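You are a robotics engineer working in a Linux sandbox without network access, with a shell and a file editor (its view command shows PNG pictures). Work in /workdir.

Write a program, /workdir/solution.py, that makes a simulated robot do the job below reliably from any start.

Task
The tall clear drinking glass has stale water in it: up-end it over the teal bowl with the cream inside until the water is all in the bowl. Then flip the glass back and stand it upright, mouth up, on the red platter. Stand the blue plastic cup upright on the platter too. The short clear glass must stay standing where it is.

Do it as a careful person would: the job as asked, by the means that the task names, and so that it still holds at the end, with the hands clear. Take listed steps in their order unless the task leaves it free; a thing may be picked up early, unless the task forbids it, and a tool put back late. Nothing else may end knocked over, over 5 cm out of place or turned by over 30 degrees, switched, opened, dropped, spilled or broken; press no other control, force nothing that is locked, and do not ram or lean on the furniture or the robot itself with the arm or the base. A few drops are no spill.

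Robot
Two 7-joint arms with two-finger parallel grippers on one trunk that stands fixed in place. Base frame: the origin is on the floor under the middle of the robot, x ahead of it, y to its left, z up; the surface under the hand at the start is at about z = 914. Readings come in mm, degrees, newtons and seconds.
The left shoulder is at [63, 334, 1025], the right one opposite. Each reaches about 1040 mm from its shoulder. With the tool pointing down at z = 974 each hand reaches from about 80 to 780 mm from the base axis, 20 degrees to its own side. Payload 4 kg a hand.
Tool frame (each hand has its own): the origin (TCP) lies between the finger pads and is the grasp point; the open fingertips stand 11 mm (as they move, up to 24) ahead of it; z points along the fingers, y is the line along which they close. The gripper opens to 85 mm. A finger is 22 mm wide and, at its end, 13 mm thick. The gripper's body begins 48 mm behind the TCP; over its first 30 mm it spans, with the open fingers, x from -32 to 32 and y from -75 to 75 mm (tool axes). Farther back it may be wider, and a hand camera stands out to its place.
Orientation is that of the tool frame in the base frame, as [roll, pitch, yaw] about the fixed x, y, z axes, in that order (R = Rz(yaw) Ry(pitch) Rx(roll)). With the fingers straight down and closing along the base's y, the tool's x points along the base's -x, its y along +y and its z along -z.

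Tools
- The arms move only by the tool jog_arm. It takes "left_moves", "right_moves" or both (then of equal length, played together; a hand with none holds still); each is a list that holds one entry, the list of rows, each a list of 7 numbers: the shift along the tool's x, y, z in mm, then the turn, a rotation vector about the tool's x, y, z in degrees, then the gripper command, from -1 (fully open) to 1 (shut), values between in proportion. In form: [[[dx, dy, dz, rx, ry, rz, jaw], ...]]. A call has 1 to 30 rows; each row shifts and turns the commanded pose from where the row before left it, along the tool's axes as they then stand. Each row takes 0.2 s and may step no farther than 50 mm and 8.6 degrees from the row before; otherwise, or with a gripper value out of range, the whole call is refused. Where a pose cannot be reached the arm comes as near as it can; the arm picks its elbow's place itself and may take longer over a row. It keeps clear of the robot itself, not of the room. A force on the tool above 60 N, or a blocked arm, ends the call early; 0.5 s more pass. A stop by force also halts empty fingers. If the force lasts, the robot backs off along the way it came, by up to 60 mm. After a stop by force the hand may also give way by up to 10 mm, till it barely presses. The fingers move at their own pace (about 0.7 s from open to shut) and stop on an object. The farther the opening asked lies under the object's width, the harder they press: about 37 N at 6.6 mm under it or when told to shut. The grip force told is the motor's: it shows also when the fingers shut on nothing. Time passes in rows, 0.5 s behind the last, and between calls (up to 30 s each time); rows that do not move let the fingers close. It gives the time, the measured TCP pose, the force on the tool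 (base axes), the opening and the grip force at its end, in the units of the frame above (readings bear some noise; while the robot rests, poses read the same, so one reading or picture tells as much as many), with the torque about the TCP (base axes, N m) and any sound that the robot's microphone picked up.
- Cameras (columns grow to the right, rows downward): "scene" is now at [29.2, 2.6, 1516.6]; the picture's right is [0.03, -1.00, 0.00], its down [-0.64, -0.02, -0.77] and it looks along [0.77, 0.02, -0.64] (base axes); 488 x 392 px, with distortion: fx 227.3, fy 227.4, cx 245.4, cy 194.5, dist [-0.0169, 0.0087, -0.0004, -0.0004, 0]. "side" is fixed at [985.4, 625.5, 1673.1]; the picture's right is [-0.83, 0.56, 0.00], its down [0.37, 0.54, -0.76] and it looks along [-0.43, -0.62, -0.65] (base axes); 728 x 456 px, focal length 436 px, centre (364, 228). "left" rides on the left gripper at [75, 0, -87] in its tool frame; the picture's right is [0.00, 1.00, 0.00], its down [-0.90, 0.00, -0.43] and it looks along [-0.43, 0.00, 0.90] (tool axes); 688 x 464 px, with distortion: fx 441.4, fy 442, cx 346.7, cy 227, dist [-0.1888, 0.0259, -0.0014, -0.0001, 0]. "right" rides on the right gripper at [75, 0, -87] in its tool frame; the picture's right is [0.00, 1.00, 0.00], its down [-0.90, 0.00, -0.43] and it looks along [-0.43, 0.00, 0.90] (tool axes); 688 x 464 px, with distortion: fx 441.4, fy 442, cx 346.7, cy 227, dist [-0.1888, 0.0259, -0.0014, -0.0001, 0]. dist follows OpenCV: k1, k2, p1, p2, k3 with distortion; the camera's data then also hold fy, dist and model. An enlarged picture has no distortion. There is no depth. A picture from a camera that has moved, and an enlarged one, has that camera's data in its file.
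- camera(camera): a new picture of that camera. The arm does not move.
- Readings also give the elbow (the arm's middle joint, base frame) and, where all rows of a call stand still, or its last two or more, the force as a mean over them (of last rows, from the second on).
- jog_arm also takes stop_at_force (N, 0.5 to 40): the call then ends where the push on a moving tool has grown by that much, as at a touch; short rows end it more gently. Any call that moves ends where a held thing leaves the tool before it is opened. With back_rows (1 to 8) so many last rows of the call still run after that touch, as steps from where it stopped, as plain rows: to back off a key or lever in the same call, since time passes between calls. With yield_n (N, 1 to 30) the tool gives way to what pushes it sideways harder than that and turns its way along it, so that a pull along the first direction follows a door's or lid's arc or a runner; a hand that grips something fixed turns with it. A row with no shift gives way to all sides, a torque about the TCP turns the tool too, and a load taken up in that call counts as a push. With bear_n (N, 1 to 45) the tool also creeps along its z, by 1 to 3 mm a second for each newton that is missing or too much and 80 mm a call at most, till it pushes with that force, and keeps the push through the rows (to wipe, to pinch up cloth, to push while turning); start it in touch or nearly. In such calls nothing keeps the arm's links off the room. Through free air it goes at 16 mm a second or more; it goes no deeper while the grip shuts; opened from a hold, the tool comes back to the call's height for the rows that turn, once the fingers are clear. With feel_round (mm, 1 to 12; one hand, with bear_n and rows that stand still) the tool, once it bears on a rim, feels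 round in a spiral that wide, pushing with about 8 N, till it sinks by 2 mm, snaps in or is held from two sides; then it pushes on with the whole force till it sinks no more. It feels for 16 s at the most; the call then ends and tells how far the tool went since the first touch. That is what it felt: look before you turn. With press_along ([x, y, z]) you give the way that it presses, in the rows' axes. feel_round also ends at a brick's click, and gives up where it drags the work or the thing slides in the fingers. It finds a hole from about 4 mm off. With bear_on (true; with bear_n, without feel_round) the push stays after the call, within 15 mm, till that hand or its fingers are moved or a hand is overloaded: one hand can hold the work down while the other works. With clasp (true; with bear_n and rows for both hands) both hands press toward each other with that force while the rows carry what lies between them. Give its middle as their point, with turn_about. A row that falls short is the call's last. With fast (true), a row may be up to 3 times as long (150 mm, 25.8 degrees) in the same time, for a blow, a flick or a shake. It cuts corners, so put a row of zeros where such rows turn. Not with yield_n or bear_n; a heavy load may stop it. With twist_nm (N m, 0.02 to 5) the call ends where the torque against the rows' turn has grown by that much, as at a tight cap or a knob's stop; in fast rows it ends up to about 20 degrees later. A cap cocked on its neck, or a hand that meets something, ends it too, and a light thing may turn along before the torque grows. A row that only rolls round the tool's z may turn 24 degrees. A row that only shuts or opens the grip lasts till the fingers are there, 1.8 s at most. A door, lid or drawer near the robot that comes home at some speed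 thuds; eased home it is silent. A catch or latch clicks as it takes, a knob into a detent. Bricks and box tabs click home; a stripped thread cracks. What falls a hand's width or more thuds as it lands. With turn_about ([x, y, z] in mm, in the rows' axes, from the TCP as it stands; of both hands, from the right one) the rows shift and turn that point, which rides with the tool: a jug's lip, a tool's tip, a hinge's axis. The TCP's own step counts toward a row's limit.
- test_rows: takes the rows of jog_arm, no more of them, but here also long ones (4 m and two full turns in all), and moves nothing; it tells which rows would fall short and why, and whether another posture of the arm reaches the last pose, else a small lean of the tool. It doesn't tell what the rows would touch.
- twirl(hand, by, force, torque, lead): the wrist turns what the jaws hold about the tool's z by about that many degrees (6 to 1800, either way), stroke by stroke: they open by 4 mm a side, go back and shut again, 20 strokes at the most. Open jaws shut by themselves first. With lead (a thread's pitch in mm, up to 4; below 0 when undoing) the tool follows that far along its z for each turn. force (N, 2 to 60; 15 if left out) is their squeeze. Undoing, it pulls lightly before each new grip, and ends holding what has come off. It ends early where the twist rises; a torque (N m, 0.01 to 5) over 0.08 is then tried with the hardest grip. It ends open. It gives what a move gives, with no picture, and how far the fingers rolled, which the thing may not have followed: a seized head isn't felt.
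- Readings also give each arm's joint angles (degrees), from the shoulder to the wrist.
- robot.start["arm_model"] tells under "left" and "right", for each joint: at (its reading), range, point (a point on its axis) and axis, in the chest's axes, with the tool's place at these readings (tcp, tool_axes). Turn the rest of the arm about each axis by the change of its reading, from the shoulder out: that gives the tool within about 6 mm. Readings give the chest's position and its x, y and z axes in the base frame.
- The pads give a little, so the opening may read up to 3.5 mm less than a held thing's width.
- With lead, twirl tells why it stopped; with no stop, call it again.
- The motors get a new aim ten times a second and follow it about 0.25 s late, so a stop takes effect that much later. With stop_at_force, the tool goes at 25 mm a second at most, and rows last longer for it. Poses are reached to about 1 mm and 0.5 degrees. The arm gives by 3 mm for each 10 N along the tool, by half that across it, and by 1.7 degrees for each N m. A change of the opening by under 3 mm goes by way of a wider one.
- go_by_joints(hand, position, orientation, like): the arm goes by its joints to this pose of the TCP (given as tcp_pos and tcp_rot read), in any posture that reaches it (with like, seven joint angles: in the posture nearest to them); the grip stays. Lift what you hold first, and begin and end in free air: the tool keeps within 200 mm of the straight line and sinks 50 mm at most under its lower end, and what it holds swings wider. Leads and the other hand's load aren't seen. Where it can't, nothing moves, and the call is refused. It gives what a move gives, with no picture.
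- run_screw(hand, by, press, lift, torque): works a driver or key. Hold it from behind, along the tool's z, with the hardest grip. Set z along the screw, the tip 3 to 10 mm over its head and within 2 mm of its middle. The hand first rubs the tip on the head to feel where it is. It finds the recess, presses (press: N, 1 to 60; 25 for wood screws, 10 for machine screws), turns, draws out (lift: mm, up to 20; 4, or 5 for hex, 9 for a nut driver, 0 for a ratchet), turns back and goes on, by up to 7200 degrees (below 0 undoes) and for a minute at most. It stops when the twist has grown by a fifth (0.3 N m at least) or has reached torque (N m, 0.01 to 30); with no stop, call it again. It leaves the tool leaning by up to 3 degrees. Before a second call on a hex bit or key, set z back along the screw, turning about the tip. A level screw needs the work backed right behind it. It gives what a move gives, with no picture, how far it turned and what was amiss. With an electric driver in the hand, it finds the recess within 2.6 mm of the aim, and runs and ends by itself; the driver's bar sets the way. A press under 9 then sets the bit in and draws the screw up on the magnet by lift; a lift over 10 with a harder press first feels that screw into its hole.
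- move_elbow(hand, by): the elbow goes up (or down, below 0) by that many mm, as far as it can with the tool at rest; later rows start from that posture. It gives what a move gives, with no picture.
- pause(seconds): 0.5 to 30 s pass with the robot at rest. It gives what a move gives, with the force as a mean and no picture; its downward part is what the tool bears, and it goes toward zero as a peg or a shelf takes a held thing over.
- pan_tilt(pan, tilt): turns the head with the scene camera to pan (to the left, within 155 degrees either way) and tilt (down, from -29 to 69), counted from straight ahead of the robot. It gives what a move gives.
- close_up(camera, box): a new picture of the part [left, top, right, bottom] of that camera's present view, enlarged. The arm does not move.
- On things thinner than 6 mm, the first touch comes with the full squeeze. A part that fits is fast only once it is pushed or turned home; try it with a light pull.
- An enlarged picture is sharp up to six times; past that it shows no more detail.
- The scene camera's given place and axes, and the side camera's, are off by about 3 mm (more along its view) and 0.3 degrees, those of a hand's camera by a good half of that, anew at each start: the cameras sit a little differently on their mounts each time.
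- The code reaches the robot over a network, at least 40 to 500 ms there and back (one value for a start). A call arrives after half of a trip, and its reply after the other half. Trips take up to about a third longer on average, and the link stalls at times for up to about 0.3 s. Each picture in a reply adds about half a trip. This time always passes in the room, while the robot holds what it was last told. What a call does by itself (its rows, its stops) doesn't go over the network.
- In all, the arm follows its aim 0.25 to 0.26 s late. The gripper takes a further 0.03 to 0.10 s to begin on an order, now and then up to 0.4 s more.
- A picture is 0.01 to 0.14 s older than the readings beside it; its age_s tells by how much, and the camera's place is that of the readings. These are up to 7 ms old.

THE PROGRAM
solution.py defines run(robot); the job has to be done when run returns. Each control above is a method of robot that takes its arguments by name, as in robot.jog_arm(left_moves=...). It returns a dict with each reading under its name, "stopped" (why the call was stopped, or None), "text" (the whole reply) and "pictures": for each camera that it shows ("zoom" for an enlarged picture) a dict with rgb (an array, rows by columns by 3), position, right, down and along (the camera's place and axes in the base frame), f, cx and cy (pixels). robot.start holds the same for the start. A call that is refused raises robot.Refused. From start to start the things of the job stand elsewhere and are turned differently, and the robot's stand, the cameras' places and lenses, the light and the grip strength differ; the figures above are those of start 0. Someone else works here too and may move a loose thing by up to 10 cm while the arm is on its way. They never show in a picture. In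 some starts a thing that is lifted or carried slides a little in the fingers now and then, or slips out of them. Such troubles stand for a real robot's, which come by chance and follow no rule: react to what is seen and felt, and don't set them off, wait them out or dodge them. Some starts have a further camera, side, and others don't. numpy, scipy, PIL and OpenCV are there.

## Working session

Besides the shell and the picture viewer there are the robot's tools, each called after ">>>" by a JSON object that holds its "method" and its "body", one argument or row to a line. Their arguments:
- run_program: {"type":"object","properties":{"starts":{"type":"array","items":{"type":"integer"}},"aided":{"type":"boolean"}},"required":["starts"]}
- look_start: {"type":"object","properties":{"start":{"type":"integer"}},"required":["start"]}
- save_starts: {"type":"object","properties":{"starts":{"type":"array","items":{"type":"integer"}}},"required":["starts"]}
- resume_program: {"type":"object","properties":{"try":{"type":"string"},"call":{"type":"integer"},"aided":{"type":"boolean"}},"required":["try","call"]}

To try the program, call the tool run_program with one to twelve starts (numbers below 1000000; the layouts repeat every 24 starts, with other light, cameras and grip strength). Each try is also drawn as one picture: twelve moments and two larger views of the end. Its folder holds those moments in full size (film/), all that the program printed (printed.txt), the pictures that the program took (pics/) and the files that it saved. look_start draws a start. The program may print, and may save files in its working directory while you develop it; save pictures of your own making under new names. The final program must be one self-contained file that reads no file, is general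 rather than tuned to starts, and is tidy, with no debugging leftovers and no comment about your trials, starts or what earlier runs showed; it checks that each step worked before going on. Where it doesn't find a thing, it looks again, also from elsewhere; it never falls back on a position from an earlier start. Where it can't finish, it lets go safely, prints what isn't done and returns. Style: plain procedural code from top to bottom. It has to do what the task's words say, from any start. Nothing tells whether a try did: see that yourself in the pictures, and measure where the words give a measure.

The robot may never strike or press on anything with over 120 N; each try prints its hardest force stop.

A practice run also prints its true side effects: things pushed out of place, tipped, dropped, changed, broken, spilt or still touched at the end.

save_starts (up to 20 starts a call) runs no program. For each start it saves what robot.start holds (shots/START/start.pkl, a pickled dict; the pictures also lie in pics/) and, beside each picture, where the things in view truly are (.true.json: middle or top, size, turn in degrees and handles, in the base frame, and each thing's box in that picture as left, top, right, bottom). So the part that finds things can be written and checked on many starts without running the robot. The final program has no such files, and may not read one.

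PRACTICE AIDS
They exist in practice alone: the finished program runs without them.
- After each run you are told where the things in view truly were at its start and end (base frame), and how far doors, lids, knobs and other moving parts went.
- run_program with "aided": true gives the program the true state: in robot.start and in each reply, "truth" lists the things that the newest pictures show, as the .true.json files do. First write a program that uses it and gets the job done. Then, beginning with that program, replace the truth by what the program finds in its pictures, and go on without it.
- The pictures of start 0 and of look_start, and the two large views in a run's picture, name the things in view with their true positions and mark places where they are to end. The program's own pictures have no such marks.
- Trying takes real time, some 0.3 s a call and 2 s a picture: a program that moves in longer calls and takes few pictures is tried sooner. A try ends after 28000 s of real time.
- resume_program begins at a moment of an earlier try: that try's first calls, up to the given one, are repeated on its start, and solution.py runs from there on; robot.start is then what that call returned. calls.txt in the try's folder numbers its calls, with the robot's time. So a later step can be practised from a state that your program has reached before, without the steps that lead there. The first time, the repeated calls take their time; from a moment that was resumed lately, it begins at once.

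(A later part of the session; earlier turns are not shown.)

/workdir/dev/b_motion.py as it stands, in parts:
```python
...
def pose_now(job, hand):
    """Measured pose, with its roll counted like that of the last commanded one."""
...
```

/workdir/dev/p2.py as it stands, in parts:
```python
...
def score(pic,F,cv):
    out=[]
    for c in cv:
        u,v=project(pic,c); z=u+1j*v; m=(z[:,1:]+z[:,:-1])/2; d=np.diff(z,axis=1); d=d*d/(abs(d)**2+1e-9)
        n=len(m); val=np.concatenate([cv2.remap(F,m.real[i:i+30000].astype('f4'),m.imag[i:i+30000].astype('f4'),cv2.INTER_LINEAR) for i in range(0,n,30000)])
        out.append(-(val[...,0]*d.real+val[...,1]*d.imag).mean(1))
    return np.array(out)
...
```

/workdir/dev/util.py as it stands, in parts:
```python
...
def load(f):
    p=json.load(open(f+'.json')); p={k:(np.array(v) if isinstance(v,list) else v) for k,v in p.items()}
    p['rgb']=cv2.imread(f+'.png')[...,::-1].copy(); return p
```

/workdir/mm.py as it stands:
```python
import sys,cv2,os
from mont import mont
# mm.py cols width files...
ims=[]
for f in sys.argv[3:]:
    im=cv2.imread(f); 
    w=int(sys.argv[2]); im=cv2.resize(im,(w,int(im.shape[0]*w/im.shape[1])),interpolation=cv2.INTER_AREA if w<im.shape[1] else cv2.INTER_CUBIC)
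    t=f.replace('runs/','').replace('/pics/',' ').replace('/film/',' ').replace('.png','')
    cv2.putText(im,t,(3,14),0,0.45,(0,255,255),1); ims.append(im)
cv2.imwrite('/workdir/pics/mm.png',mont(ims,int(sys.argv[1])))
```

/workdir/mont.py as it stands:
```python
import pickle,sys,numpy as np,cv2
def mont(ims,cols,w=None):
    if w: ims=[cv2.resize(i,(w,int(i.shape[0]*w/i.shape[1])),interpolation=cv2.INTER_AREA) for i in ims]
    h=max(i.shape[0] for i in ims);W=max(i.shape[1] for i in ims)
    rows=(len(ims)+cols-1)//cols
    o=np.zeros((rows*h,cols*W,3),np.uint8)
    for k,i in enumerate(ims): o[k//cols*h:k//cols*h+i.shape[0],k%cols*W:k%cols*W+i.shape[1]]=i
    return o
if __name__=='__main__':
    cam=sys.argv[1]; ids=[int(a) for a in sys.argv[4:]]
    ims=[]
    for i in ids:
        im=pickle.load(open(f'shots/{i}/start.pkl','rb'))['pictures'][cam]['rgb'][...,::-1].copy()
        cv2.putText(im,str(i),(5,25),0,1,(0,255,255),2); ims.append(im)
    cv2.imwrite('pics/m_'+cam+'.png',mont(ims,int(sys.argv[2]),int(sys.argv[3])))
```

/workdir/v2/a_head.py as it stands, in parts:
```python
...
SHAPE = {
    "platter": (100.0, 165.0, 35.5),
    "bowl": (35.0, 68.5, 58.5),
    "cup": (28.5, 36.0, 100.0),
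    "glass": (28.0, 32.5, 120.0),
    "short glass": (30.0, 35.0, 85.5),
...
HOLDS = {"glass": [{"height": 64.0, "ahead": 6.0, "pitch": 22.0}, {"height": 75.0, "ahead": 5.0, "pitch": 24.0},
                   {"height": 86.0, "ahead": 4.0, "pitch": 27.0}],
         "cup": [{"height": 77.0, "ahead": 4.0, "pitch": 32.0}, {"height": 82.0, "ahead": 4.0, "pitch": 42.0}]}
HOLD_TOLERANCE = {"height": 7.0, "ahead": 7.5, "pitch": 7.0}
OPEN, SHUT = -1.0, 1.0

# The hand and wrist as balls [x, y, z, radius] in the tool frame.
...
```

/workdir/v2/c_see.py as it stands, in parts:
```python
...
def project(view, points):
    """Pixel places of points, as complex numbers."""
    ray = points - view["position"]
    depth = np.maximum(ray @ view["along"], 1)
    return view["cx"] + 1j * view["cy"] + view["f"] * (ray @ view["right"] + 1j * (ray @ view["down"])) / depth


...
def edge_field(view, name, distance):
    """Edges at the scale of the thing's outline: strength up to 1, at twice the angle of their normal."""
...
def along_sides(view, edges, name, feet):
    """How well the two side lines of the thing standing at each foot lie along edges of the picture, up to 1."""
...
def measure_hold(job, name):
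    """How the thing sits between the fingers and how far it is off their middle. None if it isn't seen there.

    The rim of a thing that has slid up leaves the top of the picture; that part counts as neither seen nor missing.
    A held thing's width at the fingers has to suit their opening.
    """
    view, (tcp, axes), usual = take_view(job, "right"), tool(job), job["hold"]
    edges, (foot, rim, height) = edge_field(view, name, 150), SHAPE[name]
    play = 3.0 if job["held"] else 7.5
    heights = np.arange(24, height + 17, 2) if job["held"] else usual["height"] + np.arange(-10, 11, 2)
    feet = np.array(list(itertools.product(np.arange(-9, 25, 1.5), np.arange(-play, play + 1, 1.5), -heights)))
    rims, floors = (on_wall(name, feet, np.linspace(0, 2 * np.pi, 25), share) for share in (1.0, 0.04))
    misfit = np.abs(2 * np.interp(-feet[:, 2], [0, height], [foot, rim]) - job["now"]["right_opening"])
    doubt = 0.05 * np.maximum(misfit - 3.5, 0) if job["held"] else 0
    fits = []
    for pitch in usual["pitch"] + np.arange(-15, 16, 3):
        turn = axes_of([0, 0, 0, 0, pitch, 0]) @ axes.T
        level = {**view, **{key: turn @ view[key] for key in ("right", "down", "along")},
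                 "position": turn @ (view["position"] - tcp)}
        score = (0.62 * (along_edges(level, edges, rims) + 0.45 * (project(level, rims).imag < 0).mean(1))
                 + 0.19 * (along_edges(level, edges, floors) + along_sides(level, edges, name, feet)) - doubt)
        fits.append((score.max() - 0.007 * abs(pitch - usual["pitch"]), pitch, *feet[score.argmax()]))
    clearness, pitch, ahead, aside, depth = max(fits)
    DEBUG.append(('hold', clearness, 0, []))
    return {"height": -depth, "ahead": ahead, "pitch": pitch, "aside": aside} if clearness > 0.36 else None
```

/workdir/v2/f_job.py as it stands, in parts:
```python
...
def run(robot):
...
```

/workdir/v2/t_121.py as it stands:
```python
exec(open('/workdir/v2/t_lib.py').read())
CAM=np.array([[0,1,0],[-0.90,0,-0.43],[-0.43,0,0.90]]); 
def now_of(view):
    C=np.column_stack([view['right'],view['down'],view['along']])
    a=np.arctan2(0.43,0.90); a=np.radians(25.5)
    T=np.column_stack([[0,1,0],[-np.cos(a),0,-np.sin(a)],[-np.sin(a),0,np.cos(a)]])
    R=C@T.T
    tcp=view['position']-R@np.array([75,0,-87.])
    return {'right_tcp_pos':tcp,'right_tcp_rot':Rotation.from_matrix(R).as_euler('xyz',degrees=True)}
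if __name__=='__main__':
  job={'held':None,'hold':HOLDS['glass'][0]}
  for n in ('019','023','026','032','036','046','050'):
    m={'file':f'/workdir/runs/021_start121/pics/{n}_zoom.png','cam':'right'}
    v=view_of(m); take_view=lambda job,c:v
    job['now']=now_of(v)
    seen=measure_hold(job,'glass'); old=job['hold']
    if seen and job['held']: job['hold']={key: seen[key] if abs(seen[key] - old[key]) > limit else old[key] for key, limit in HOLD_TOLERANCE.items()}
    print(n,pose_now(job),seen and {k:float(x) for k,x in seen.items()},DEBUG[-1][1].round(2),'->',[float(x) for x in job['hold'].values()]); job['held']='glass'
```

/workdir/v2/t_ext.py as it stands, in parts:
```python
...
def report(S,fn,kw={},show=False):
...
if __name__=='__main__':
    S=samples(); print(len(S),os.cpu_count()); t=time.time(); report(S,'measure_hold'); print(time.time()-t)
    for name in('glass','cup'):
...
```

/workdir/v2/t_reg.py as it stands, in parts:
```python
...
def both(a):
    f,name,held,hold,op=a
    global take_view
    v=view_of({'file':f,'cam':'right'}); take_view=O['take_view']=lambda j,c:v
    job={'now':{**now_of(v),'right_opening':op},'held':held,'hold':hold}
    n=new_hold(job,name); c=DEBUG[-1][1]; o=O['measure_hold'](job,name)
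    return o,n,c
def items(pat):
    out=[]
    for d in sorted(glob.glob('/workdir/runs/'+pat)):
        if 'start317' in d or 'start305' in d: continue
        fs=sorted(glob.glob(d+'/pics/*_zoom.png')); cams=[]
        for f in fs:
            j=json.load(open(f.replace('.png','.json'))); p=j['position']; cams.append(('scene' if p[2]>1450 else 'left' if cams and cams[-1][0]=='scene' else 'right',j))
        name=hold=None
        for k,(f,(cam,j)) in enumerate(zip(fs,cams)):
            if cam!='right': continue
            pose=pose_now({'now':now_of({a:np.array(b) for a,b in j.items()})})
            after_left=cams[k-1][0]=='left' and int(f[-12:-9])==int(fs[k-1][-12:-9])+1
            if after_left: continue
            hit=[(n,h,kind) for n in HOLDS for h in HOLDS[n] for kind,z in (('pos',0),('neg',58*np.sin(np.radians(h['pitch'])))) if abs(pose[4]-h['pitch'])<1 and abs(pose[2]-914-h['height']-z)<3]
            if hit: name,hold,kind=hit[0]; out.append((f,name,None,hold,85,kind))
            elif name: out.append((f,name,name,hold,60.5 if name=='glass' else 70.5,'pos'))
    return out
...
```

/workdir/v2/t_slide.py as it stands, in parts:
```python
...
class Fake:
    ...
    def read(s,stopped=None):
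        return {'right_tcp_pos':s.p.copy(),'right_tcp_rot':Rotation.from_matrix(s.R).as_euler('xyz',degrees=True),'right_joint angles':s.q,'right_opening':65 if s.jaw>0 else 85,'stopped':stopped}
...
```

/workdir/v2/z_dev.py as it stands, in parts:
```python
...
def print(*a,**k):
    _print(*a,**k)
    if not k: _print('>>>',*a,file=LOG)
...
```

>>> {"method": "run_program", "body": {
  "starts": [412,413,414,415,416,417,418,419,420,421,422,423]
}}

```text
start 412: the program ran to its end; ended at 203 s after 89 calls; force stops 0; side effects: none; picture: runs/039_start412/film.png
truly, at the start (base frame, mm): water glass middle [417.0, -64.0, 974.0], turned -135.0 degrees; soup bowl middle [522.0, -140.0, 944.0], turned -124.0 degrees; red platter middle [704.0, 193.0, 933.0], turned 48.0 degrees; plastic cup middle [388.0, 70.0, 964.0], turned 43.0 degrees; short glass middle [742.0, -120.0, 957.0], turned -135.0 degrees
truly, at the end (base frame, mm): water glass middle [752.0, 218.0, 980.0], turned -170.0 degrees; soup bowl middle [522.0, -140.0, 944.0], turned -124.0 degrees; red platter middle [704.0, 193.0, 933.0], turned 48.0 degrees; plastic cup middle [664.0, 166.0, 970.0], turned 35.0 degrees; short glass middle [742.0, -120.0, 957.0], turned -135.0 degrees
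truly, parts that move: wide top drawer slides from 0 (shut) to 453 (open) mm: 0 at the start, 0 to 0 on the way, 0 at the end
Done: the water is in the bowl, and the glass and the cup stand on the platter.

start 413: the program ran to its end; ended at 235 s after 121 calls; force stops 0; side effects: none; picture: runs/039_start413/film.png
truly, at the start (base frame, mm): water glass middle [453.0, -99.0, 974.0], turned -135.0 degrees; soup bowl middle [640.0, -237.0, 944.0], turned 90.0 degrees; red platter middle [745.0, 168.0, 933.0], turned -50.0 degrees; plastic cup middle [618.0, -41.0, 964.0], turned -45.0 degrees; short glass middle [778.0, -155.0, 957.0], turned -135.0 degrees
truly, at the end (base frame, mm): water glass middle [767.0, 205.0, 980.0], turned -143.0 degrees; soup bowl middle [640.0, -237.0, 944.0], turned 90.0 degrees; red platter middle [745.0, 168.0, 933.0], turned -50.0 degrees; plastic cup middle [707.0, 135.0, 970.0], turned -39.0 degrees; short glass middle [778.0, -155.0, 957.0], turned -135.0 degrees
truly, parts that move: wide top drawer slides from 0 (shut) to 453 (open) mm: 0 at the start, 0 to 0 on the way, 0 at the end
Setback: the glass has slid too far in the fingers to be up-ended
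Done: the water is in the bowl, and the glass and the cup stand on the platter.

start 414: the program ran to its end; ended at 177 s after 89 calls; force stops 0; side effects: none; picture: runs/039_start414/film.png
truly, at the start (base frame, mm): water glass middle [417.0, -134.0, 974.0], turned -135.0 degrees; soup bowl middle [581.0, -249.0, 944.0], turned -38.0 degrees; red platter middle [693.0, 125.0, 933.0], turned -48.0 degrees; plastic cup middle [518.0, -54.0, 964.0], turned 140.0 degrees; short glass middle [742.0, -191.0, 957.0], turned -135.0 degrees
truly, at the end (base frame, mm): water glass middle [731.0, 157.0, 980.0], turned -137.0 degrees; soup bowl middle [581.0, -249.0, 944.0], turned -38.0 degrees; red platter middle [693.0, 125.0, 933.0], turned -48.0 degrees; plastic cup middle [654.0, 95.0, 970.0], turned 152.0 degrees; short glass middle [742.0, -191.0, 957.0], turned -135.0 degrees
truly, parts that move: wide top drawer slides from 0 (shut) to 453 (open) mm: 0 at the start, 0 to 0 on the way, 0 at the end
Done: the water is in the bowl, and the glass and the cup stand on the platter.

start 415: the program ran to its end; ended at 158 s after 89 calls; force stops 0; side effects: none; picture: runs/039_start415/film.png
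truly, at the start (base frame, mm): water glass middle [453.0, -99.0, 974.0], turned -135.0 degrees; soup bowl middle [632.0, -201.0, 944.0], turned 147.0 degrees; red platter middle [757.0, 134.0, 933.0], turned -135.0 degrees; plastic cup middle [475.0, 68.0, 964.0], turned -140.0 degrees; short glass middle [778.0, -156.0, 957.0], turned -135.0 degrees
truly, at the end (base frame, mm): water glass middle [804.0, 146.0, 980.0], turned -150.0 degrees; soup bowl middle [632.0, -201.0, 944.0], turned 147.0 degrees; red platter middle [757.0, 134.0, 933.0], turned -135.0 degrees; plastic cup middle [711.0, 114.0, 970.0], turned -164.0 degrees; short glass middle [778.0, -156.0, 957.0], turned -135.0 degrees
truly, parts that move: wide top drawer slides from 0 (shut) to 453 (open) mm: 0 at the start, 0 to 0 on the way, 0 at the end
Done: the water is in the bowl, and the glass and the cup stand on the platter.

start 416: the program ran to its end; ended at 162 s after 94 calls; force stops 0; side effects: none; picture: runs/039_start416/film.png
truly, at the start (base frame, mm): water glass middle [417.0, -134.0, 974.0], turned -135.0 degrees; soup bowl middle [611.0, -269.0, 944.0], turned -75.0 degrees; red platter middle [721.0, 99.0, 933.0], turned -135.0 degrees; plastic cup middle [544.0, -65.0, 964.0], turned -15.0 degrees; short glass middle [742.0, -191.0, 957.0], turned -135.0 degrees
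truly, at the end (base frame, mm): water glass middle [748.0, 139.0, 980.0], turned -135.0 degrees; soup bowl middle [611.0, -269.0, 944.0], turned -75.0 degrees; red platter middle [721.0, 99.0, 933.0], turned -135.0 degrees; plastic cup middle [697.0, 57.0, 970.0], turned -10.0 degrees; short glass middle [742.0, -191.0, 957.0], turned -135.0 degrees
truly, parts that move: wide top drawer slides from 0 (shut) to 453 (open) mm: 0 at the start, 0 to 0 on the way, 0 at the end
Done: the water is in the bowl, and the glass and the cup stand on the platter.

start 417: the program ran to its end; ended at 189 s after 102 calls; force stops 0; side effects: none; picture: runs/039_start417/film.png
truly, at the start (base frame, mm): water glass middle [453.0, -99.0, 974.0], turned -135.0 degrees; soup bowl middle [561.0, -208.0, 944.0], turned -121.0 degrees; red platter middle [757.0, 134.0, 933.0], turned -135.0 degrees; plastic cup middle [600.0, -27.0, 964.0], turned 38.0 degrees; short glass middle [778.0, -155.0, 957.0], turned -135.0 degrees
truly, at the end (base frame, mm): water glass middle [784.0, 170.0, 980.0], turned -142.0 degrees; soup bowl middle [561.0, -208.0, 944.0], turned -121.0 degrees; red platter middle [757.0, 134.0, 933.0], turned -135.0 degrees; plastic cup middle [721.0, 101.0, 970.0], turned 19.0 degrees; short glass middle [778.0, -155.0, 957.0], turned -135.0 degrees
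truly, parts that move: wide top drawer slides from 0 (shut) to 453 (open) mm: 0 at the start, 0 to 0 on the way, 0 at the end
Setback: the cup is no longer in front of the fingers
Done: the water is in the bowl, and the glass and the cup stand on the platter.

start 418: the program ran to its end; ended at 170 s after 89 calls; force stops 0; side effects: none; picture: runs/039_start418/film.png
truly, at the start (base frame, mm): water glass middle [453.0, -99.0, 974.0], turned -135.0 degrees; soup bowl middle [621.0, -197.0, 944.0], turned 161.0 degrees; red platter middle [757.0, 134.0, 933.0], turned -135.0 degrees; plastic cup middle [549.0, 25.0, 964.0], turned 125.0 degrees; short glass middle [778.0, -156.0, 957.0], turned -135.0 degrees
truly, at the end (base frame, mm): water glass middle [795.0, 168.0, 980.0], turned -142.0 degrees; soup bowl middle [621.0, -197.0, 944.0], turned 161.0 degrees; red platter middle [757.0, 134.0, 933.0], turned -135.0 degrees; plastic cup middle [716.0, 100.0, 970.0], turned 121.0 degrees; short glass middle [778.0, -156.0, 957.0], turned -135.0 degrees
truly, parts that move: wide top drawer slides from 0 (shut) to 453 (open) mm: 0 at the start, 0 to 0 on the way, 0 at the end
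Done: the water is in the bowl, and the glass and the cup stand on the platter.

start 419: the program ran to its end; ended at 171 s after 89 calls; force stops 0; side effects: none; picture: runs/039_start419/film.png
truly, at the start (base frame, mm): water glass middle [417.0, -134.0, 974.0], turned -135.0 degrees; soup bowl middle [564.0, -240.0, 944.0], turned -116.0 degrees; red platter middle [643.0, 97.0, 933.0], turned 124.0 degrees; plastic cup middle [392.0, -17.0, 964.0], turned -101.0 degrees; short glass middle [742.0, -191.0, 957.0], turned -135.0 degrees
truly, at the end (base frame, mm): water glass middle [679.0, 125.0, 980.0], turned -135.0 degrees; soup bowl middle [564.0, -240.0, 944.0], turned -116.0 degrees; red platter middle [643.0, 97.0, 933.0], turned 124.0 degrees; plastic cup middle [603.0, 64.0, 970.0], turned -95.0 degrees; short glass middle [742.0, -191.0, 957.0], turned -135.0 degrees
truly, parts that move: wide top drawer slides from 0 (shut) to 453 (open) mm: 0 at the start, 0 to 0 on the way, 0 at the end
Done: the water is in the bowl, and the glass and the cup stand on the platter.

start 420: the program ran to its end; ended at 200 s after 121 calls; force stops 0; side effects: none; picture: runs/039_start420/film.png
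truly, at the start (base frame, mm): water glass middle [488.0, -64.0, 974.0], turned -135.0 degrees; soup bowl middle [647.0, -194.0, 944.0], turned 136.0 degrees; red platter middle [792.0, 170.0, 933.0], turned -135.0 degrees; plastic cup middle [705.0, -73.0, 964.0], turned 58.0 degrees; short glass middle [813.0, -120.0, 957.0], turned -135.0 degrees
truly, at the end (base frame, mm): water glass middle [782.0, 217.0, 980.0], turned -142.0 degrees; soup bowl middle [647.0, -194.0, 944.0], turned 136.0 degrees; red platter middle [792.0, 170.0, 933.0], turned -135.0 degrees; plastic cup middle [783.0, 117.0, 970.0], turned 39.0 degrees; short glass middle [813.0, -120.0, 957.0], turned -135.0 degrees
truly, parts that move: wide top drawer slides from 0 (shut) to 453 (open) mm: 0 at the start, 0 to 0 on the way, 0 at the end
Setback: the glass has slid too far in the fingers to be up-ended
Done: the water is in the bowl, and the glass and the cup stand on the platter.

start 421: the program ran to its end; ended at 160 s after 90 calls; force stops 0; side effects: none; picture: runs/039_start421/film.png
truly, at the start (base frame, mm): water glass middle [488.0, -64.0, 974.0], turned -135.0 degrees; soup bowl middle [651.0, -146.0, 944.0], turned -132.0 degrees; red platter middle [792.0, 170.0, 933.0], turned -135.0 degrees; plastic cup middle [533.0, 42.0, 964.0], turned -27.0 degrees; short glass middle [813.0, -120.0, 957.0], turned -135.0 degrees
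truly, at the end (base frame, mm): water glass middle [844.0, 186.0, 980.0], turned -149.0 degrees; soup bowl middle [651.0, -146.0, 944.0], turned -132.0 degrees; red platter middle [792.0, 170.0, 933.0], turned -135.0 degrees; plastic cup middle [746.0, 151.0, 970.0], turned -46.0 degrees; short glass middle [813.0, -120.0, 957.0], turned -135.0 degrees
truly, parts that move: wide top drawer slides from 0 (shut) to 453 (open) mm: 0 at the start, 0 to 0 on the way, 0 at the end
Done: the water is in the bowl, and the glass and the cup stand on the platter.

start 422: the program ran to its end; ended at 245 s after 153 calls; force stops 0; side effects: none; picture: runs/039_start422/film.png
truly, at the start (base frame, mm): water glass middle [417.0, -64.0, 974.0], turned -135.0 degrees; soup bowl middle [575.0, -53.0, 944.0], turned 135.0 degrees; red platter middle [721.0, 170.0, 933.0], turned -135.0 degrees; plastic cup middle [426.0, 70.0, 964.0], turned -75.0 degrees; short glass middle [742.0, -120.0, 957.0], turned -135.0 degrees
truly, at the end (base frame, mm): water glass middle [762.0, 201.0, 980.0], turned -143.0 degrees; soup bowl middle [575.0, -53.0, 944.0], turned 135.0 degrees; red platter middle [721.0, 170.0, 933.0], turned -135.0 degrees; plastic cup middle [686.0, 136.0, 970.0], turned -90.0 degrees; short glass middle [742.0, -120.0, 957.0], turned -135.0 degrees
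truly, parts that move: wide top drawer slides from 0 (shut) to 453 (open) mm: 0 at the start, 0 to 0 on the way, 0 at the end
Setback: the glass is not where it was put down
Setback: the glass is not where it was put down
Done: the water is in the bowl, and the glass and the cup stand on the platter.

start 423: the program ran to its end; ended at 158 s after 89 calls; force stops 0; side effects: none; picture: runs/039_start423/film.png
truly, at the start (base frame, mm): water glass middle [417.0, -64.0, 974.0], turned -135.0 degrees; soup bowl middle [557.0, -175.0, 944.0], turned 77.0 degrees; red platter middle [721.0, 170.0, 933.0], turned -135.0 degrees; plastic cup middle [495.0, -3.0, 964.0], turned 85.0 degrees; short glass middle [742.0, -120.0, 957.0], turned -135.0 degrees
truly, at the end (base frame, mm): water glass middle [759.0, 202.0, 980.0], turned -144.0 degrees; soup bowl middle [557.0, -175.0, 944.0], turned 77.0 degrees; red platter middle [721.0, 170.0, 933.0], turned -135.0 degrees; plastic cup middle [682.0, 139.0, 970.0], turned 85.0 degrees; short glass middle [742.0, -120.0, 957.0], turned -135.0 degrees
truly, parts that move: wide top drawer slides from 0 (shut) to 453 (open) mm: 0 at the start, 0 to 0 on the way, 0 at the end
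Done: the water is in the bowl, and the glass and the cup stand on the platter.
```

```bash
cd /workdir; python - <<'EOF'
import glob,cv2,json,numpy as np
from mont import mont
ims=[]
for d in sorted(glob.glob('runs/03[89]_*')):
    f=sorted(glob.glob(d+'/pics/*_zoom.png'))[-1]
    im=cv2.imread(f); h,w=im.shape[:2]
    im=im[:int(h*0.72),int(w*0.12):int(w*0.88)]
    im=cv2.resize(im,(400,int(im.shape[0]*400/im.shape[1])),interpolation=cv2.INTER_AREA)
    cv2.putText(im,d[-3:],(3,16),0,0.6,(0,255,255),2); ims.append(im)
cv2.imwrite('pics/ends.png',mont(ims,4))
fs=[]
for f in sorted(glob.glob('runs/039_start422/pics/*_zoom.png')):
    p=json.load(open(f.replace('.png','.json')))['position']
    if p[2]<1450 and p[1]<300: fs.append(f)
print(len(fs)); import subprocess; subprocess.run(['python','mm.py','6','260']+fs[:24])
EOF
```

```text
33
```

View /workdir/pics/ends.png

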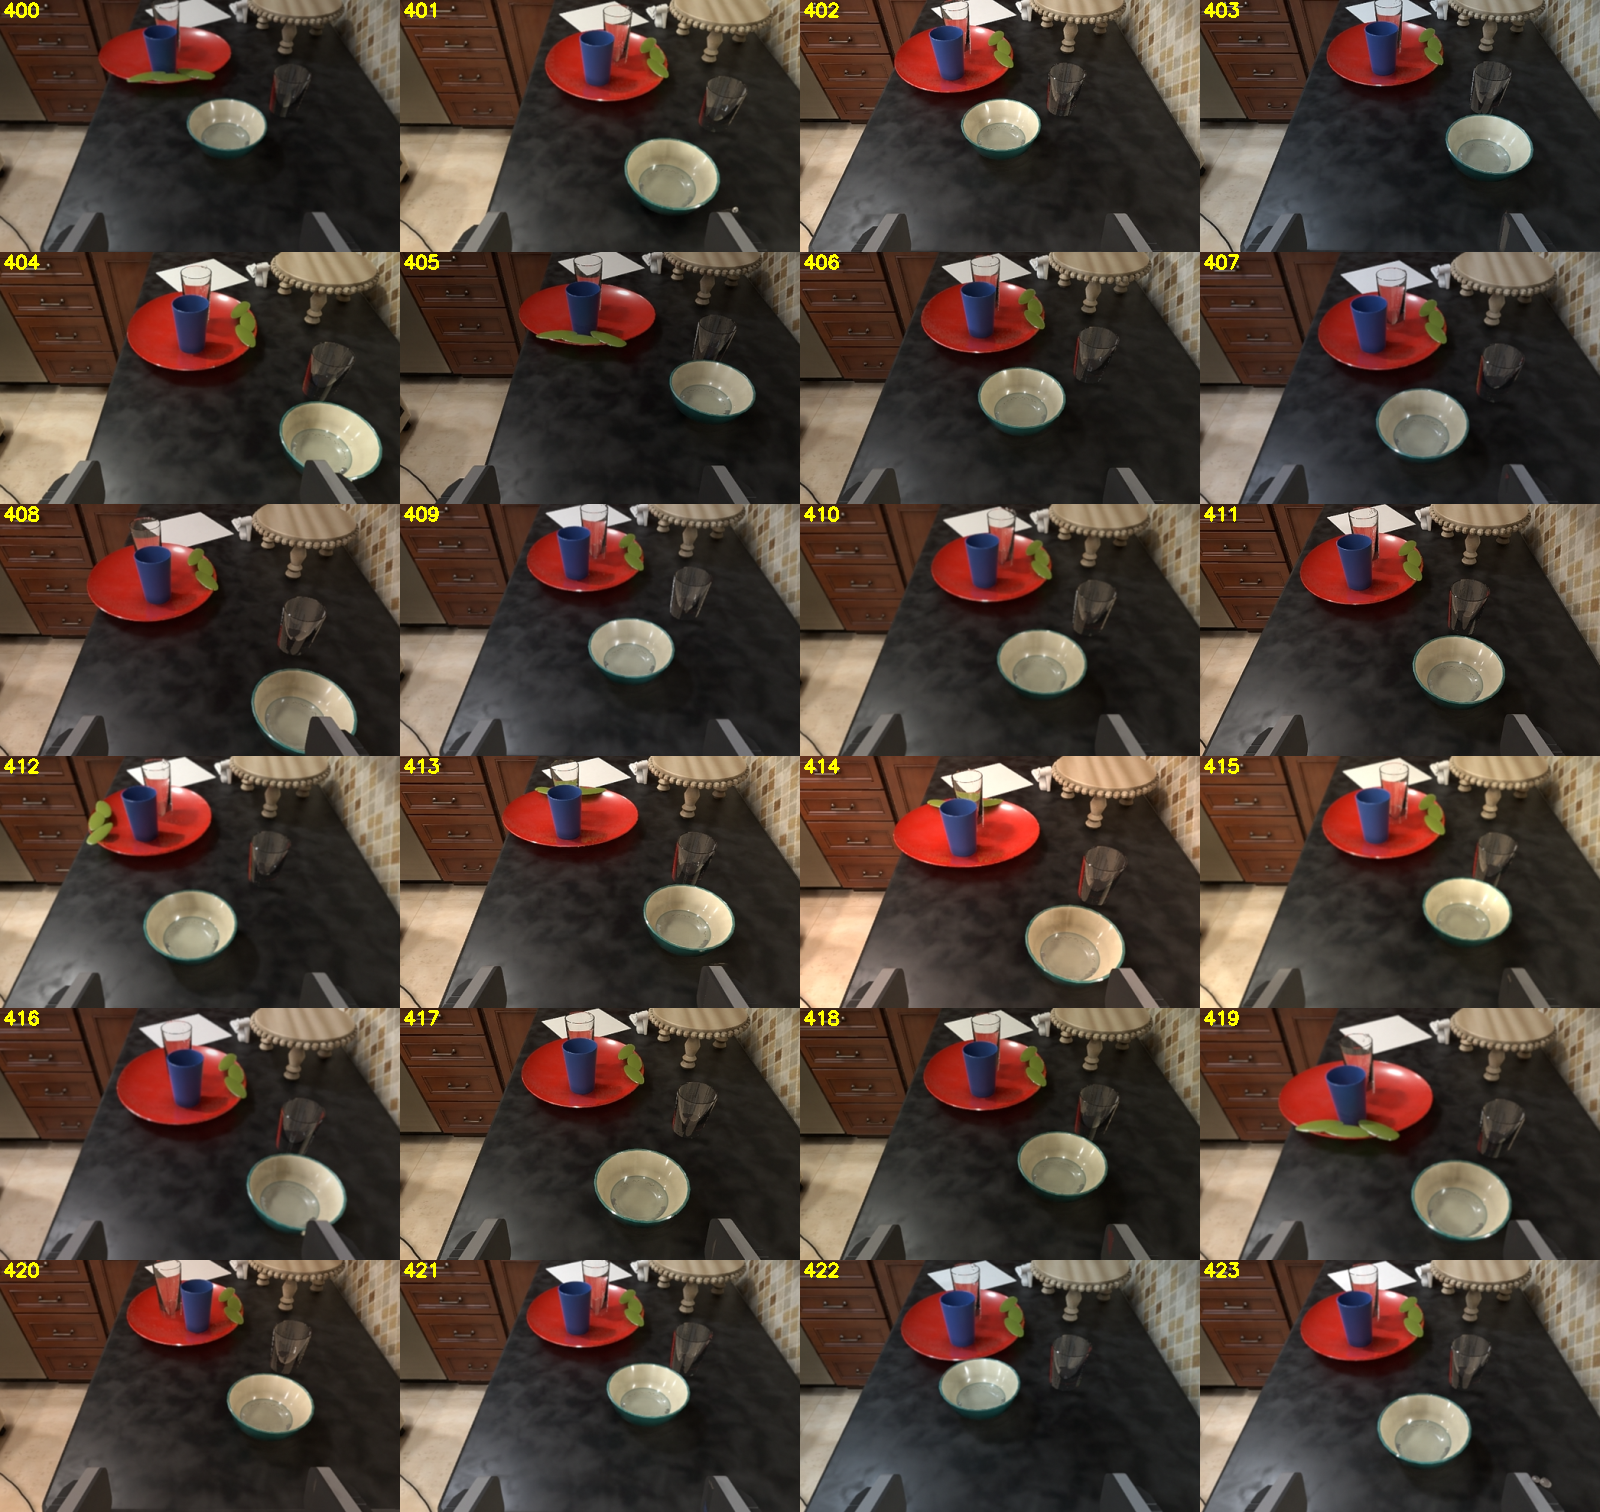

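View /workdir/pics/mm.png

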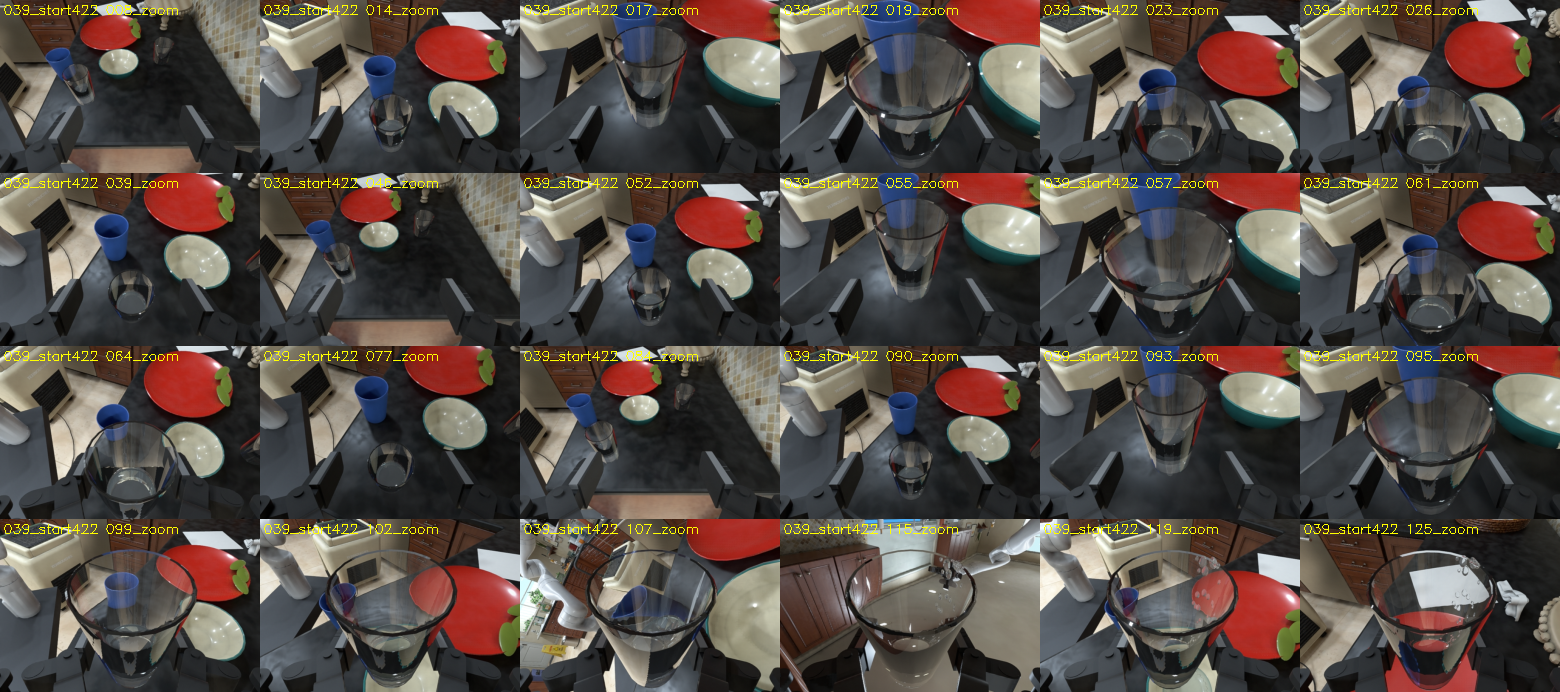

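```bash
cd /workdir; cat > v2/t_422.py <<'EOF'
exec(open('/workdir/v2/t_reg.py').read().rsplit("if __name__",1)[0])
for run,ns in (('039_start422',(19,23,26,57,61,64,95,99)),('039_start413',(19,23,26)),('039_start420',(19,23,26)),('025_start213',(23,24,27)),('027_start310',(23,26))):
    for n in ns:
        f=f'/workdir/runs/{run}/pics/{n:03}_zoom.png'
        if not os.path.exists(f): continue
        pose=pose_now({'now':now_of(ds.load(f))}); held='glass' if pose[2]>1000 else None
        o,nw,c=both((f,'glass',held,HOLDS['glass'][0],65.5))
        print(run,n,pose.round(),'old',o and [float(x) for x in o.values()],'new',nw and [float(x) for x in nw.values()],round(c,2))
EOF
python v2/t_422.py
```

```text
039_start422 19 [417. -70. 980.  75.  22.  -0.] old [68.0, 9.0, 22.0, 1.5] new [68.0, 10.5, 25.0, 1.5] 0.49
039_start422 23 [ 419.  -70. 1111.   75.   22.    0.] old [126.0, 4.5, 31.0, 0.0] new [130.0, 6.0, 31.0, -1.5] 0.47
039_start422 26 [ 415.  -68. 1179.   68.   31.    0.] old [120.0, 3.0, 25.0, 1.5] new [130.0, 6.0, 31.0, -1.5] 0.43
039_start422 57 [409. -90. 979.  75.  22.  -0.] old [66.0, 6.0, 25.0, 3.0] new [66.0, 3.0, 22.0, 3.0] 0.49
039_start422 61 [ 408.  -92. 1111.   75.   22.   -0.] old [108.0, 6.0, 25.0, 0.0] new [112.0, 7.5, 31.0, 0.0] 0.45
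039_start422 64 [ 406.  -89. 1160.   67.   34.   -0.] old [104.0, 3.0, 22.0, 0.0] new [104.0, 4.5, 22.0, 1.5] 0.49
039_start422 95 [ 400. -113.  978.   75.   22.   -0.] old [66.0, 10.5, 25.0, 1.5] new [66.0, 7.5, 22.0, 1.5] 0.5
039_start422 99 [ 400. -112. 1113.   75.   22.   -0.] old [66.0, 10.5, 25.0, 0.0] new [66.0, 10.5, 25.0, 0.0] 0.55
039_start413 19 [ 447. -107.  979.   65.   22.   -0.] old [68.0, 13.5, 25.0, 0.0] new [66.0, 10.5, 22.0, 0.0] 0.59
039_start413 23 [ 448. -105. 1113.   65.   22.   -0.] old [104.0, 9.0, 22.0, 1.5] new [104.0, 9.0, 22.0, 1.5] 0.56
039_start420 19 [489. -71. 977.  65.  22.  -0.] old [62.0, 7.5, 22.0, 1.5] new [62.0, 7.5, 22.0, 1.5] 0.57
039_start420 23 [ 491.  -71. 1113.   65.   22.    0.] old [104.0, 12.0, 22.0, -1.5] new [104.0, 12.0, 22.0, -1.5] 0.59
039_start420 26 [ 490.  -70. 1152.   67.   22.    0.] old [106.0, 12.0, 22.0, -1.5] new [104.0, 12.0, 22.0, -3.0] 0.6
025_start213 23 [ 519. -104. 1112.   60.   22.   -0.] old [130.0, 6.0, 22.0, 1.5] new [132.0, 6.0, 25.0, 1.5] 0.5
025_start213 27 [ 520. -105. 1180.   60.   22.   -0.] old [136.0, 6.0, 31.0, 0.0] new [134.0, 7.5, 25.0, 0.0] 0.56
027_start310 23 [ 448. -105. 1112.   65.   22.   -0.] old [114.0, 9.0, 19.0, 0.0] new [116.0, 10.5, 22.0, 0.0] 0.54
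027_start310 26 [ 450. -103. 1165.   67.   22.   -0.] old [114.0, 9.0, 22.0, 0.0] new [116.0, 10.5, 22.0, 0.0] 0.63
```

```bash
cd /workdir; python - <<'EOF'
s=open('v2/c_see.py').read()
s=s.replace('''    A held thing's width at the fingers has to suit their opening.
''','''    A held thing's width at the fingers has to suit their opening, and the lower it hangs, the less it can have tilted.
''')
s=s.replace('''    fits = []
    for pitch in usual["pitch"] + np.arange(-15, 16, 3):
''','''    steadiness = np.interp(-feet[:, 2] / height, [0.6, 1.0], [0.007, 0.025])
    fits = []
    for pitch in usual["pitch"] + np.arange(-15, 16, 3):
''')
s=s.replace('''along_sides(level, edges, name, feet)) - doubt)
        fits.append((score.max() - 0.007 * abs(pitch - usual["pitch"]), pitch, *feet[score.argmax()]))
''','''along_sides(level, edges, name, feet))
                 - doubt - steadiness * abs(pitch - usual["pitch"]))
        fits.append((score.max(), pitch, *feet[score.argmax()]))
''')
open('v2/c_see.py','w').write(s)
EOF
python v2/t_422.py | sed 's/old.*new/new/'; python v2/t_ext.py | head -10; timeout 400 python v2/t_reg.py '03[89]_*' | cut -c1-170
```

```text
039_start422 19 [417. -70. 980.  75.  22.  -0.] new [68.0, 10.5, 25.0, 1.5] 0.49
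039_start422 23 [ 419.  -70. 1111.   75.   22.    0.] new [118.0, 4.5, 22.0, 3.0] 0.41
039_start422 26 [ 415.  -68. 1179.   68.   31.    0.] new [118.0, 3.0, 22.0, 1.5] 0.37
039_start422 57 [409. -90. 979.  75.  22.  -0.] new [66.0, 3.0, 22.0, 3.0] 0.49
039_start422 61 [ 408.  -92. 1111.   75.   22.   -0.] new [104.0, 3.0, 22.0, 1.5] 0.42
039_start422 64 [ 406.  -89. 1160.   67.   34.   -0.] new [104.0, 4.5, 22.0, 1.5] 0.49
039_start422 95 [ 400. -113.  978.   75.   22.   -0.] new [66.0, 7.5, 22.0, 1.5] 0.5
039_start422 99 [ 400. -112. 1113.   75.   22.   -0.] new [66.0, 10.5, 25.0, 0.0] 0.55
039_start413 19 [ 447. -107.  979.   65.   22.   -0.] new [66.0, 10.5, 22.0, 0.0] 0.59
039_start413 23 [ 448. -105. 1113.   65.   22.   -0.] new [104.0, 9.0, 22.0, 1.5] 0.56
039_start420 19 [489. -71. 977.  65.  22.  -0.] new [62.0, 7.5, 22.0, 1.5] 0.57
039_start420 23 [ 491.  -71. 1113.   65.   22.    0.] new [104.0, 12.0, 22.0, -1.5] 0.59
039_start420 26 [ 490.  -70. 1152.   67.   22.    0.] new [104.0, 12.0, 22.0, -3.0] 0.6
025_start213 23 [ 519. -104. 1112.   60.   22.   -0.] new [130.0, 6.0, 22.0, 1.5] 0.5
025_start213 27 [ 520. -105. 1180.   60.   22.   -0.] new [128.0, 6.0, 22.0, 1.5] 0.55
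027_start310 23 [ 448. -105. 1112.   65.   22.   -0.] new [116.0, 10.5, 22.0, 0.0] 0.54
027_start310 26 [ 450. -103. 1165.   67.   22.   -0.] new [116.0, 10.5, 22.0, 0.0] 0.63
219 2
measure_hold {}
  glass open n20 none 6 |h|>6: 0 |h|>12: 0 |a|>6 0 |p|>7: 0 clear min 0.22 10% 0.29 med 0.49
  glass low  n62 none 4 |h|>6: 3 |h|>12: 0 |a|>6 1 |p|>7: 2 clear min 0.22 10% 0.40 med 0.50
  glass mid  n46 none 2 |h|>6: 1 |h|>12: 1 |a|>6 1 |p|>7: 0 clear min 0.35 10% 0.53 med 0.61
  glass deep n29 none 0 |h|>6: 0 |h|>12: 0 |a|>6 0 |p|>7: 0 clear min 0.52 10% 0.56 med 0.61
  cup   open n12 none 0 |h|>6: 2 |h|>12: 2 |a|>6 2 |p|>7: 1 clear min 0.40 10% 0.47 med 0.80
  cup   low  n15 none 0 |h|>6: 0 |h|>12: 0 |a|>6 0 |p|>7: 0 clear min 0.70 10% 0.71 med 0.78
  cup   mid  n26 none 4 |h|>6: 0 |h|>12: 0 |a|>6 0 |p|>7: 0 clear min 0.20 10% 0.28 med 0.83
  cup   deep n9 none 0 |h|>6: 3 |h|>12: 0 |a|>6 3 |p|>7: 0 clear min 0.75 10% 0.76 med 0.77
311
glass neg 0 28 [0.1, 0.1, 0.17, 0.21, 0.22]
glass pos 0 28 [0.48, 0.49, 0.55, 0.62, 0.63]
glass pos 1 158 [0.34, 0.53, 0.61, 0.68, 0.7]
cup neg 0 25 [0.16, 0.21, 0.24, 0.3, 0.3]
cup pos 0 24 [0.77, 0.78, 0.84, 0.88, 0.88]
cup pos 1 48 [0.8, 0.81, 0.83, 0.91, 0.93]
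038_start402 026 glass glass pos 60.5 [64.0, 6.0, 22.0] old [70.0, 13.5, 25.0, -1.5] new [66.0, 7.5, 22.0, -1.5] 0.65
038_start402 064 glass glass pos 60.5 [64.0, 6.0, 22.0] old None new None 0.34
038_start403 047 glass glass pos 60.5 [64.0, 6.0, 22.0] old [68.0, 16.5, 19.0, 1.5] new [72.0, 22.5, 22.0, -1.5] 0.59
038_start403 052 glass glass pos 60.5 [64.0, 6.0, 22.0] old [68.0, 16.5, 19.0, 1.5] new [72.0, 22.5, 22.0, 0.0] 0.59
038_start408 027 glass glass pos 60.5 [64.0, 6.0, 22.0] old [66.0, 10.5, 25.0, -1.5] new [64.0, 4.5, 22.0, -1.5] 0.62
038_start408 032 glass glass pos 60.5 [64.0, 6.0, 22.0] old [66.0, 10.5, 25.0, -1.5] new [62.0, 4.5, 22.0, -1.5] 0.61
039_start416 057 glass glass pos 60.5 [64.0, 6.0, 22.0] old [58.0, 13.5, 22.0, 0.0] new [56.0, 7.5, 22.0, 0.0] 0.59
039_start417 045 glass glass pos 60.5 [64.0, 6.0, 22.0] old [60.0, 4.5, 19.0, -1.5] new [64.0, 10.5, 22.0, 1.5] 0.57
039_start419 032 glass glass pos 60.5 [64.0, 6.0, 22.0] old [64.0, 13.5, 22.0, -1.5] new [62.0, 7.5, 19.0, -1.5] 0.57
039_start422 023 glass glass pos 60.5 [64.0, 6.0, 22.0] old [126.0, 4.5, 31.0, 0.0] new [24.0, 3.0, 22.0, 0.0] 0.39
039_start422 026 glass glass pos 60.5 [64.0, 6.0, 22.0] old [120.0, 3.0, 25.0, 1.5] new None 0.35
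```

```bash
cd /workdir; python - <<'EOF'
s=open('v2/c_see.py').read()
s=s.replace('''    edges, (foot, rim, height) = edge_field(view, name, 150), SHAPE[name]
    play = 3.0 if job["held"] else 7.5
''','''    edges, height, play = edge_field(view, name, 150), SHAPE[name][2], 3.0 if job["held"] else 7.5
''')
s=s.replace('''    misfit = np.abs(2 * np.interp(-feet[:, 2], [0, height], [foot, rim]) - job["now"]["right_opening"])
    doubt = 0.05 * np.maximum(misfit - 3.5, 0) if job["held"] else 0
''','''    misfit = np.abs(np.interp(-feet[:, 2], [0, height], OPENING[name]) - job["now"]["right_opening"])
    doubt = 0.05 * np.maximum(misfit - 4, 0) if job["held"] else 0
''')
s=s.replace('''    A held thing's width at the fingers has to suit their opening, and the lower it hangs, the less it can have tilted.
''','''    The height of a hold has to suit the fingers' opening, and the lower a thing hangs, the less it can have tilted.
''')
open('v2/c_see.py','w').write(s)
s=open('v2/a_head.py').read()
old='OPEN, SHUT = -1.0, 1.0\n'
s=s.replace(old,old+'''
# About what the opening reads when the thing is held at its foot and at its rim.
OPENING = {"glass": (52.5, 64.5), "cup": (58.0, 72.0)}
''')
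open('v2/a_head.py','w').write(s)
s=open('v2/t_ext.py').read()
s=s.replace("report(S,'measure_hold')","report(S,'measure_hold',{},True)")
open('v2/t_ext.py','w').write(s)
EOF
python v2/t_ext.py | grep -v "open .* ahead" | cut -c1-130; sed -i 's/HOLDS\[.glass.\]\[0\],65.5/HOLDS["glass"][0],61.6/' v2/t_422.py; python v2/t_422.py | sed 's/old.*new/new/' | head -6
```

```text
219 2
measure_hold {}
  glass open n20 none 6 |h|>6: 0 |h|>12: 0 |a|>6 0 |p|>7: 0 clear min 0.22 10% 0.29 med 0.49
  glass low  n62 none 4 |h|>6: 3 |h|>12: 0 |a|>6 1 |p|>7: 2 clear min 0.22 10% 0.40 med 0.50
  glass mid  n46 none 2 |h|>6: 1 |h|>12: 1 |a|>6 1 |p|>7: 0 clear min 0.35 10% 0.53 med 0.61
  glass deep n29 none 0 |h|>6: 0 |h|>12: 0 |a|>6 0 |p|>7: 0 clear min 0.52 10% 0.56 med 0.61
  cup   open n12 none 0 |h|>6: 2 |h|>12: 2 |a|>6 2 |p|>7: 1 clear min 0.40 10% 0.47 med 0.80
  cup   low  n15 none 0 |h|>6: 0 |h|>12: 0 |a|>6 0 |p|>7: 0 clear min 0.70 10% 0.71 med 0.78
  cup   mid  n26 none 4 |h|>6: 0 |h|>12: 0 |a|>6 0 |p|>7: 0 clear min 0.24 10% 0.28 med 0.83
  cup   deep n9 none 0 |h|>6: 3 |h|>12: 0 |a|>6 3 |p|>7: 0 clear min 0.75 10% 0.76 med 0.77
     030_start1 188 cup h 96 a -3 tilt 0 o 73.6 [32.  0.] [10.22, 10.54, 0.15, -3.0, 0.75]
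     030_start1 191 cup h 97 a -3 tilt 0 o 73.6 [32.  0.] [6.99, 10.41, -2.06, -3.0, 0.77]
     030_start1 194 cup h 96 a -4 tilt 0 o 73.6 [32. -0.] [9.59, 11.13, 0.01, -3.0, 0.76]
     030_start22 065 glass h 23 a 13 tilt 0 o 56.4 [30. -0.] [11.5, 0.93, 1.83, 0.0, 0.43]
     030_start22 070 glass h 23 a 12 tilt 0 o 56.4 [30.  0.] [7.2, 2.76, 0.13, 0.0, 0.46]
     030_start22 074 glass h 23 a 13 tilt 0 o 56.4 [30.  0.] [7.42, 0.64, -0.29, 0.0, 0.45]
     030_start7 064 glass h 67 a 25 tilt 33 o 57.7 [30. -0.] [nan, nan, nan, nan, 0.35]
     030_start7 069 glass h 66 a 30 tilt 36 o 57.1 [30.  0.] [-41.89, -6.32, -2.89, 0.0, 0.38]
     030_start7 073 glass h 68 a 35 tilt 44 o 55.0 [30. -0.] [nan, nan, nan, nan, 0.35]
     031_start13 064 glass h 40 a 10 tilt 0 o 84.9 [22.  0.] [nan, nan, nan, nan, 0.35]
     031_start13 103 glass h 100 a 7 tilt 0 o 85.2 [22. -0.] [nan, nan, nan, nan, 0.29]
     031_start13 177 cup h 50 a 12 tilt 0 o 85.3 [28. -0.] [16.74, 12.2, -4.19, 12.0, 0.46]
     031_start20 061 glass h 39 a 3 tilt 0 o 85.1 [22. -0.] [nan, nan, nan, nan, 0.22]
     031_start20 100 glass h 100 a 7 tilt 0 o 85.0 [22. -0.] [nan, nan, nan, nan, 0.31]
     031_start20 174 cup h 50 a 12 tilt 0 o 85.2 [28. -0.] [16.76, 2.95, -3.95, 0.0, 0.4]
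     031_start22 061 glass h 40 a -0 tilt 0 o 85.3 [22. -0.] [nan, nan, nan, nan, 0.29]
     031_start22 099 glass h 101 a 5 tilt 0 o 84.9 [22.  0.] [nan, nan, nan, nan, 0.29]
     034_start317 103 glass h 25 a 12 tilt 8 o 54.4 [22. -0.] [nan, nan, nan, nan, 0.22]
     034_start317 109 glass h 25 a 12 tilt 17 o 54.4 [30. -0.] [nan, nan, nan, nan, 0.31]
     034_start317 139 cup h 75 a 6 tilt 1 o 70.8 [32.  0.] [nan, nan, nan, nan, 0.27]
     034_start317 142 cup h 75 a 6 tilt 1 o 70.8 [32. -0.] [nan, nan, nan, nan, 0.28]
     035_start317 155 glass h 25 a 16 tilt 14 o 54.7 [22. -0.] [nan, nan, nan, nan, 0.22]
     035_start317 160 glass h 24 a 16 tilt 21 o 54.7 [29. -0.] [nan, nan, nan, nan, 0.29]
     035_start317 190 cup h 76 a 4 tilt 0 o 71.4 [32.  0.] [nan, nan, nan, nan, 0.24]
     035_start317 192 cup h 76 a 5 tilt 0 o 71.4 [32.  0.] [nan, nan, nan, nan, 0.29]
     029_start317 132 glass h 26 a 20 tilt 0 o 56 [22.  0.] [6.0, -9.5, 1.5, -12.0, 0.42]
     029_start317 273 glass h 26 a 20 tilt 0 o 56 [22.  0.] [2.0, 2.5, 3.0, -9.0, 0.41]
60.745338678359985
039_start422 19 [417. -70. 980.  75.  22.  -0.] new [68.0, 10.5, 25.0, 1.5] 0.49
039_start422 23 [ 419.  -70. 1111.   75.   22.    0.] new [118.0, 4.5, 22.0, 3.0] 0.41
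039_start422 26 [ 415.  -68. 1179.   68.   31.    0.] new [118.0, 3.0, 22.0, 1.5] 0.37
039_start422 57 [409. -90. 979.  75.  22.  -0.] new [66.0, 3.0, 22.0, 3.0] 0.49
039_start422 61 [ 408.  -92. 1111.   75.   22.   -0.] new [104.0, 3.0, 22.0, 1.5] 0.42
039_start422 64 [ 406.  -89. 1160.   67.   34.   -0.] new [104.0, 4.5, 22.0, 1.5] 0.49
```

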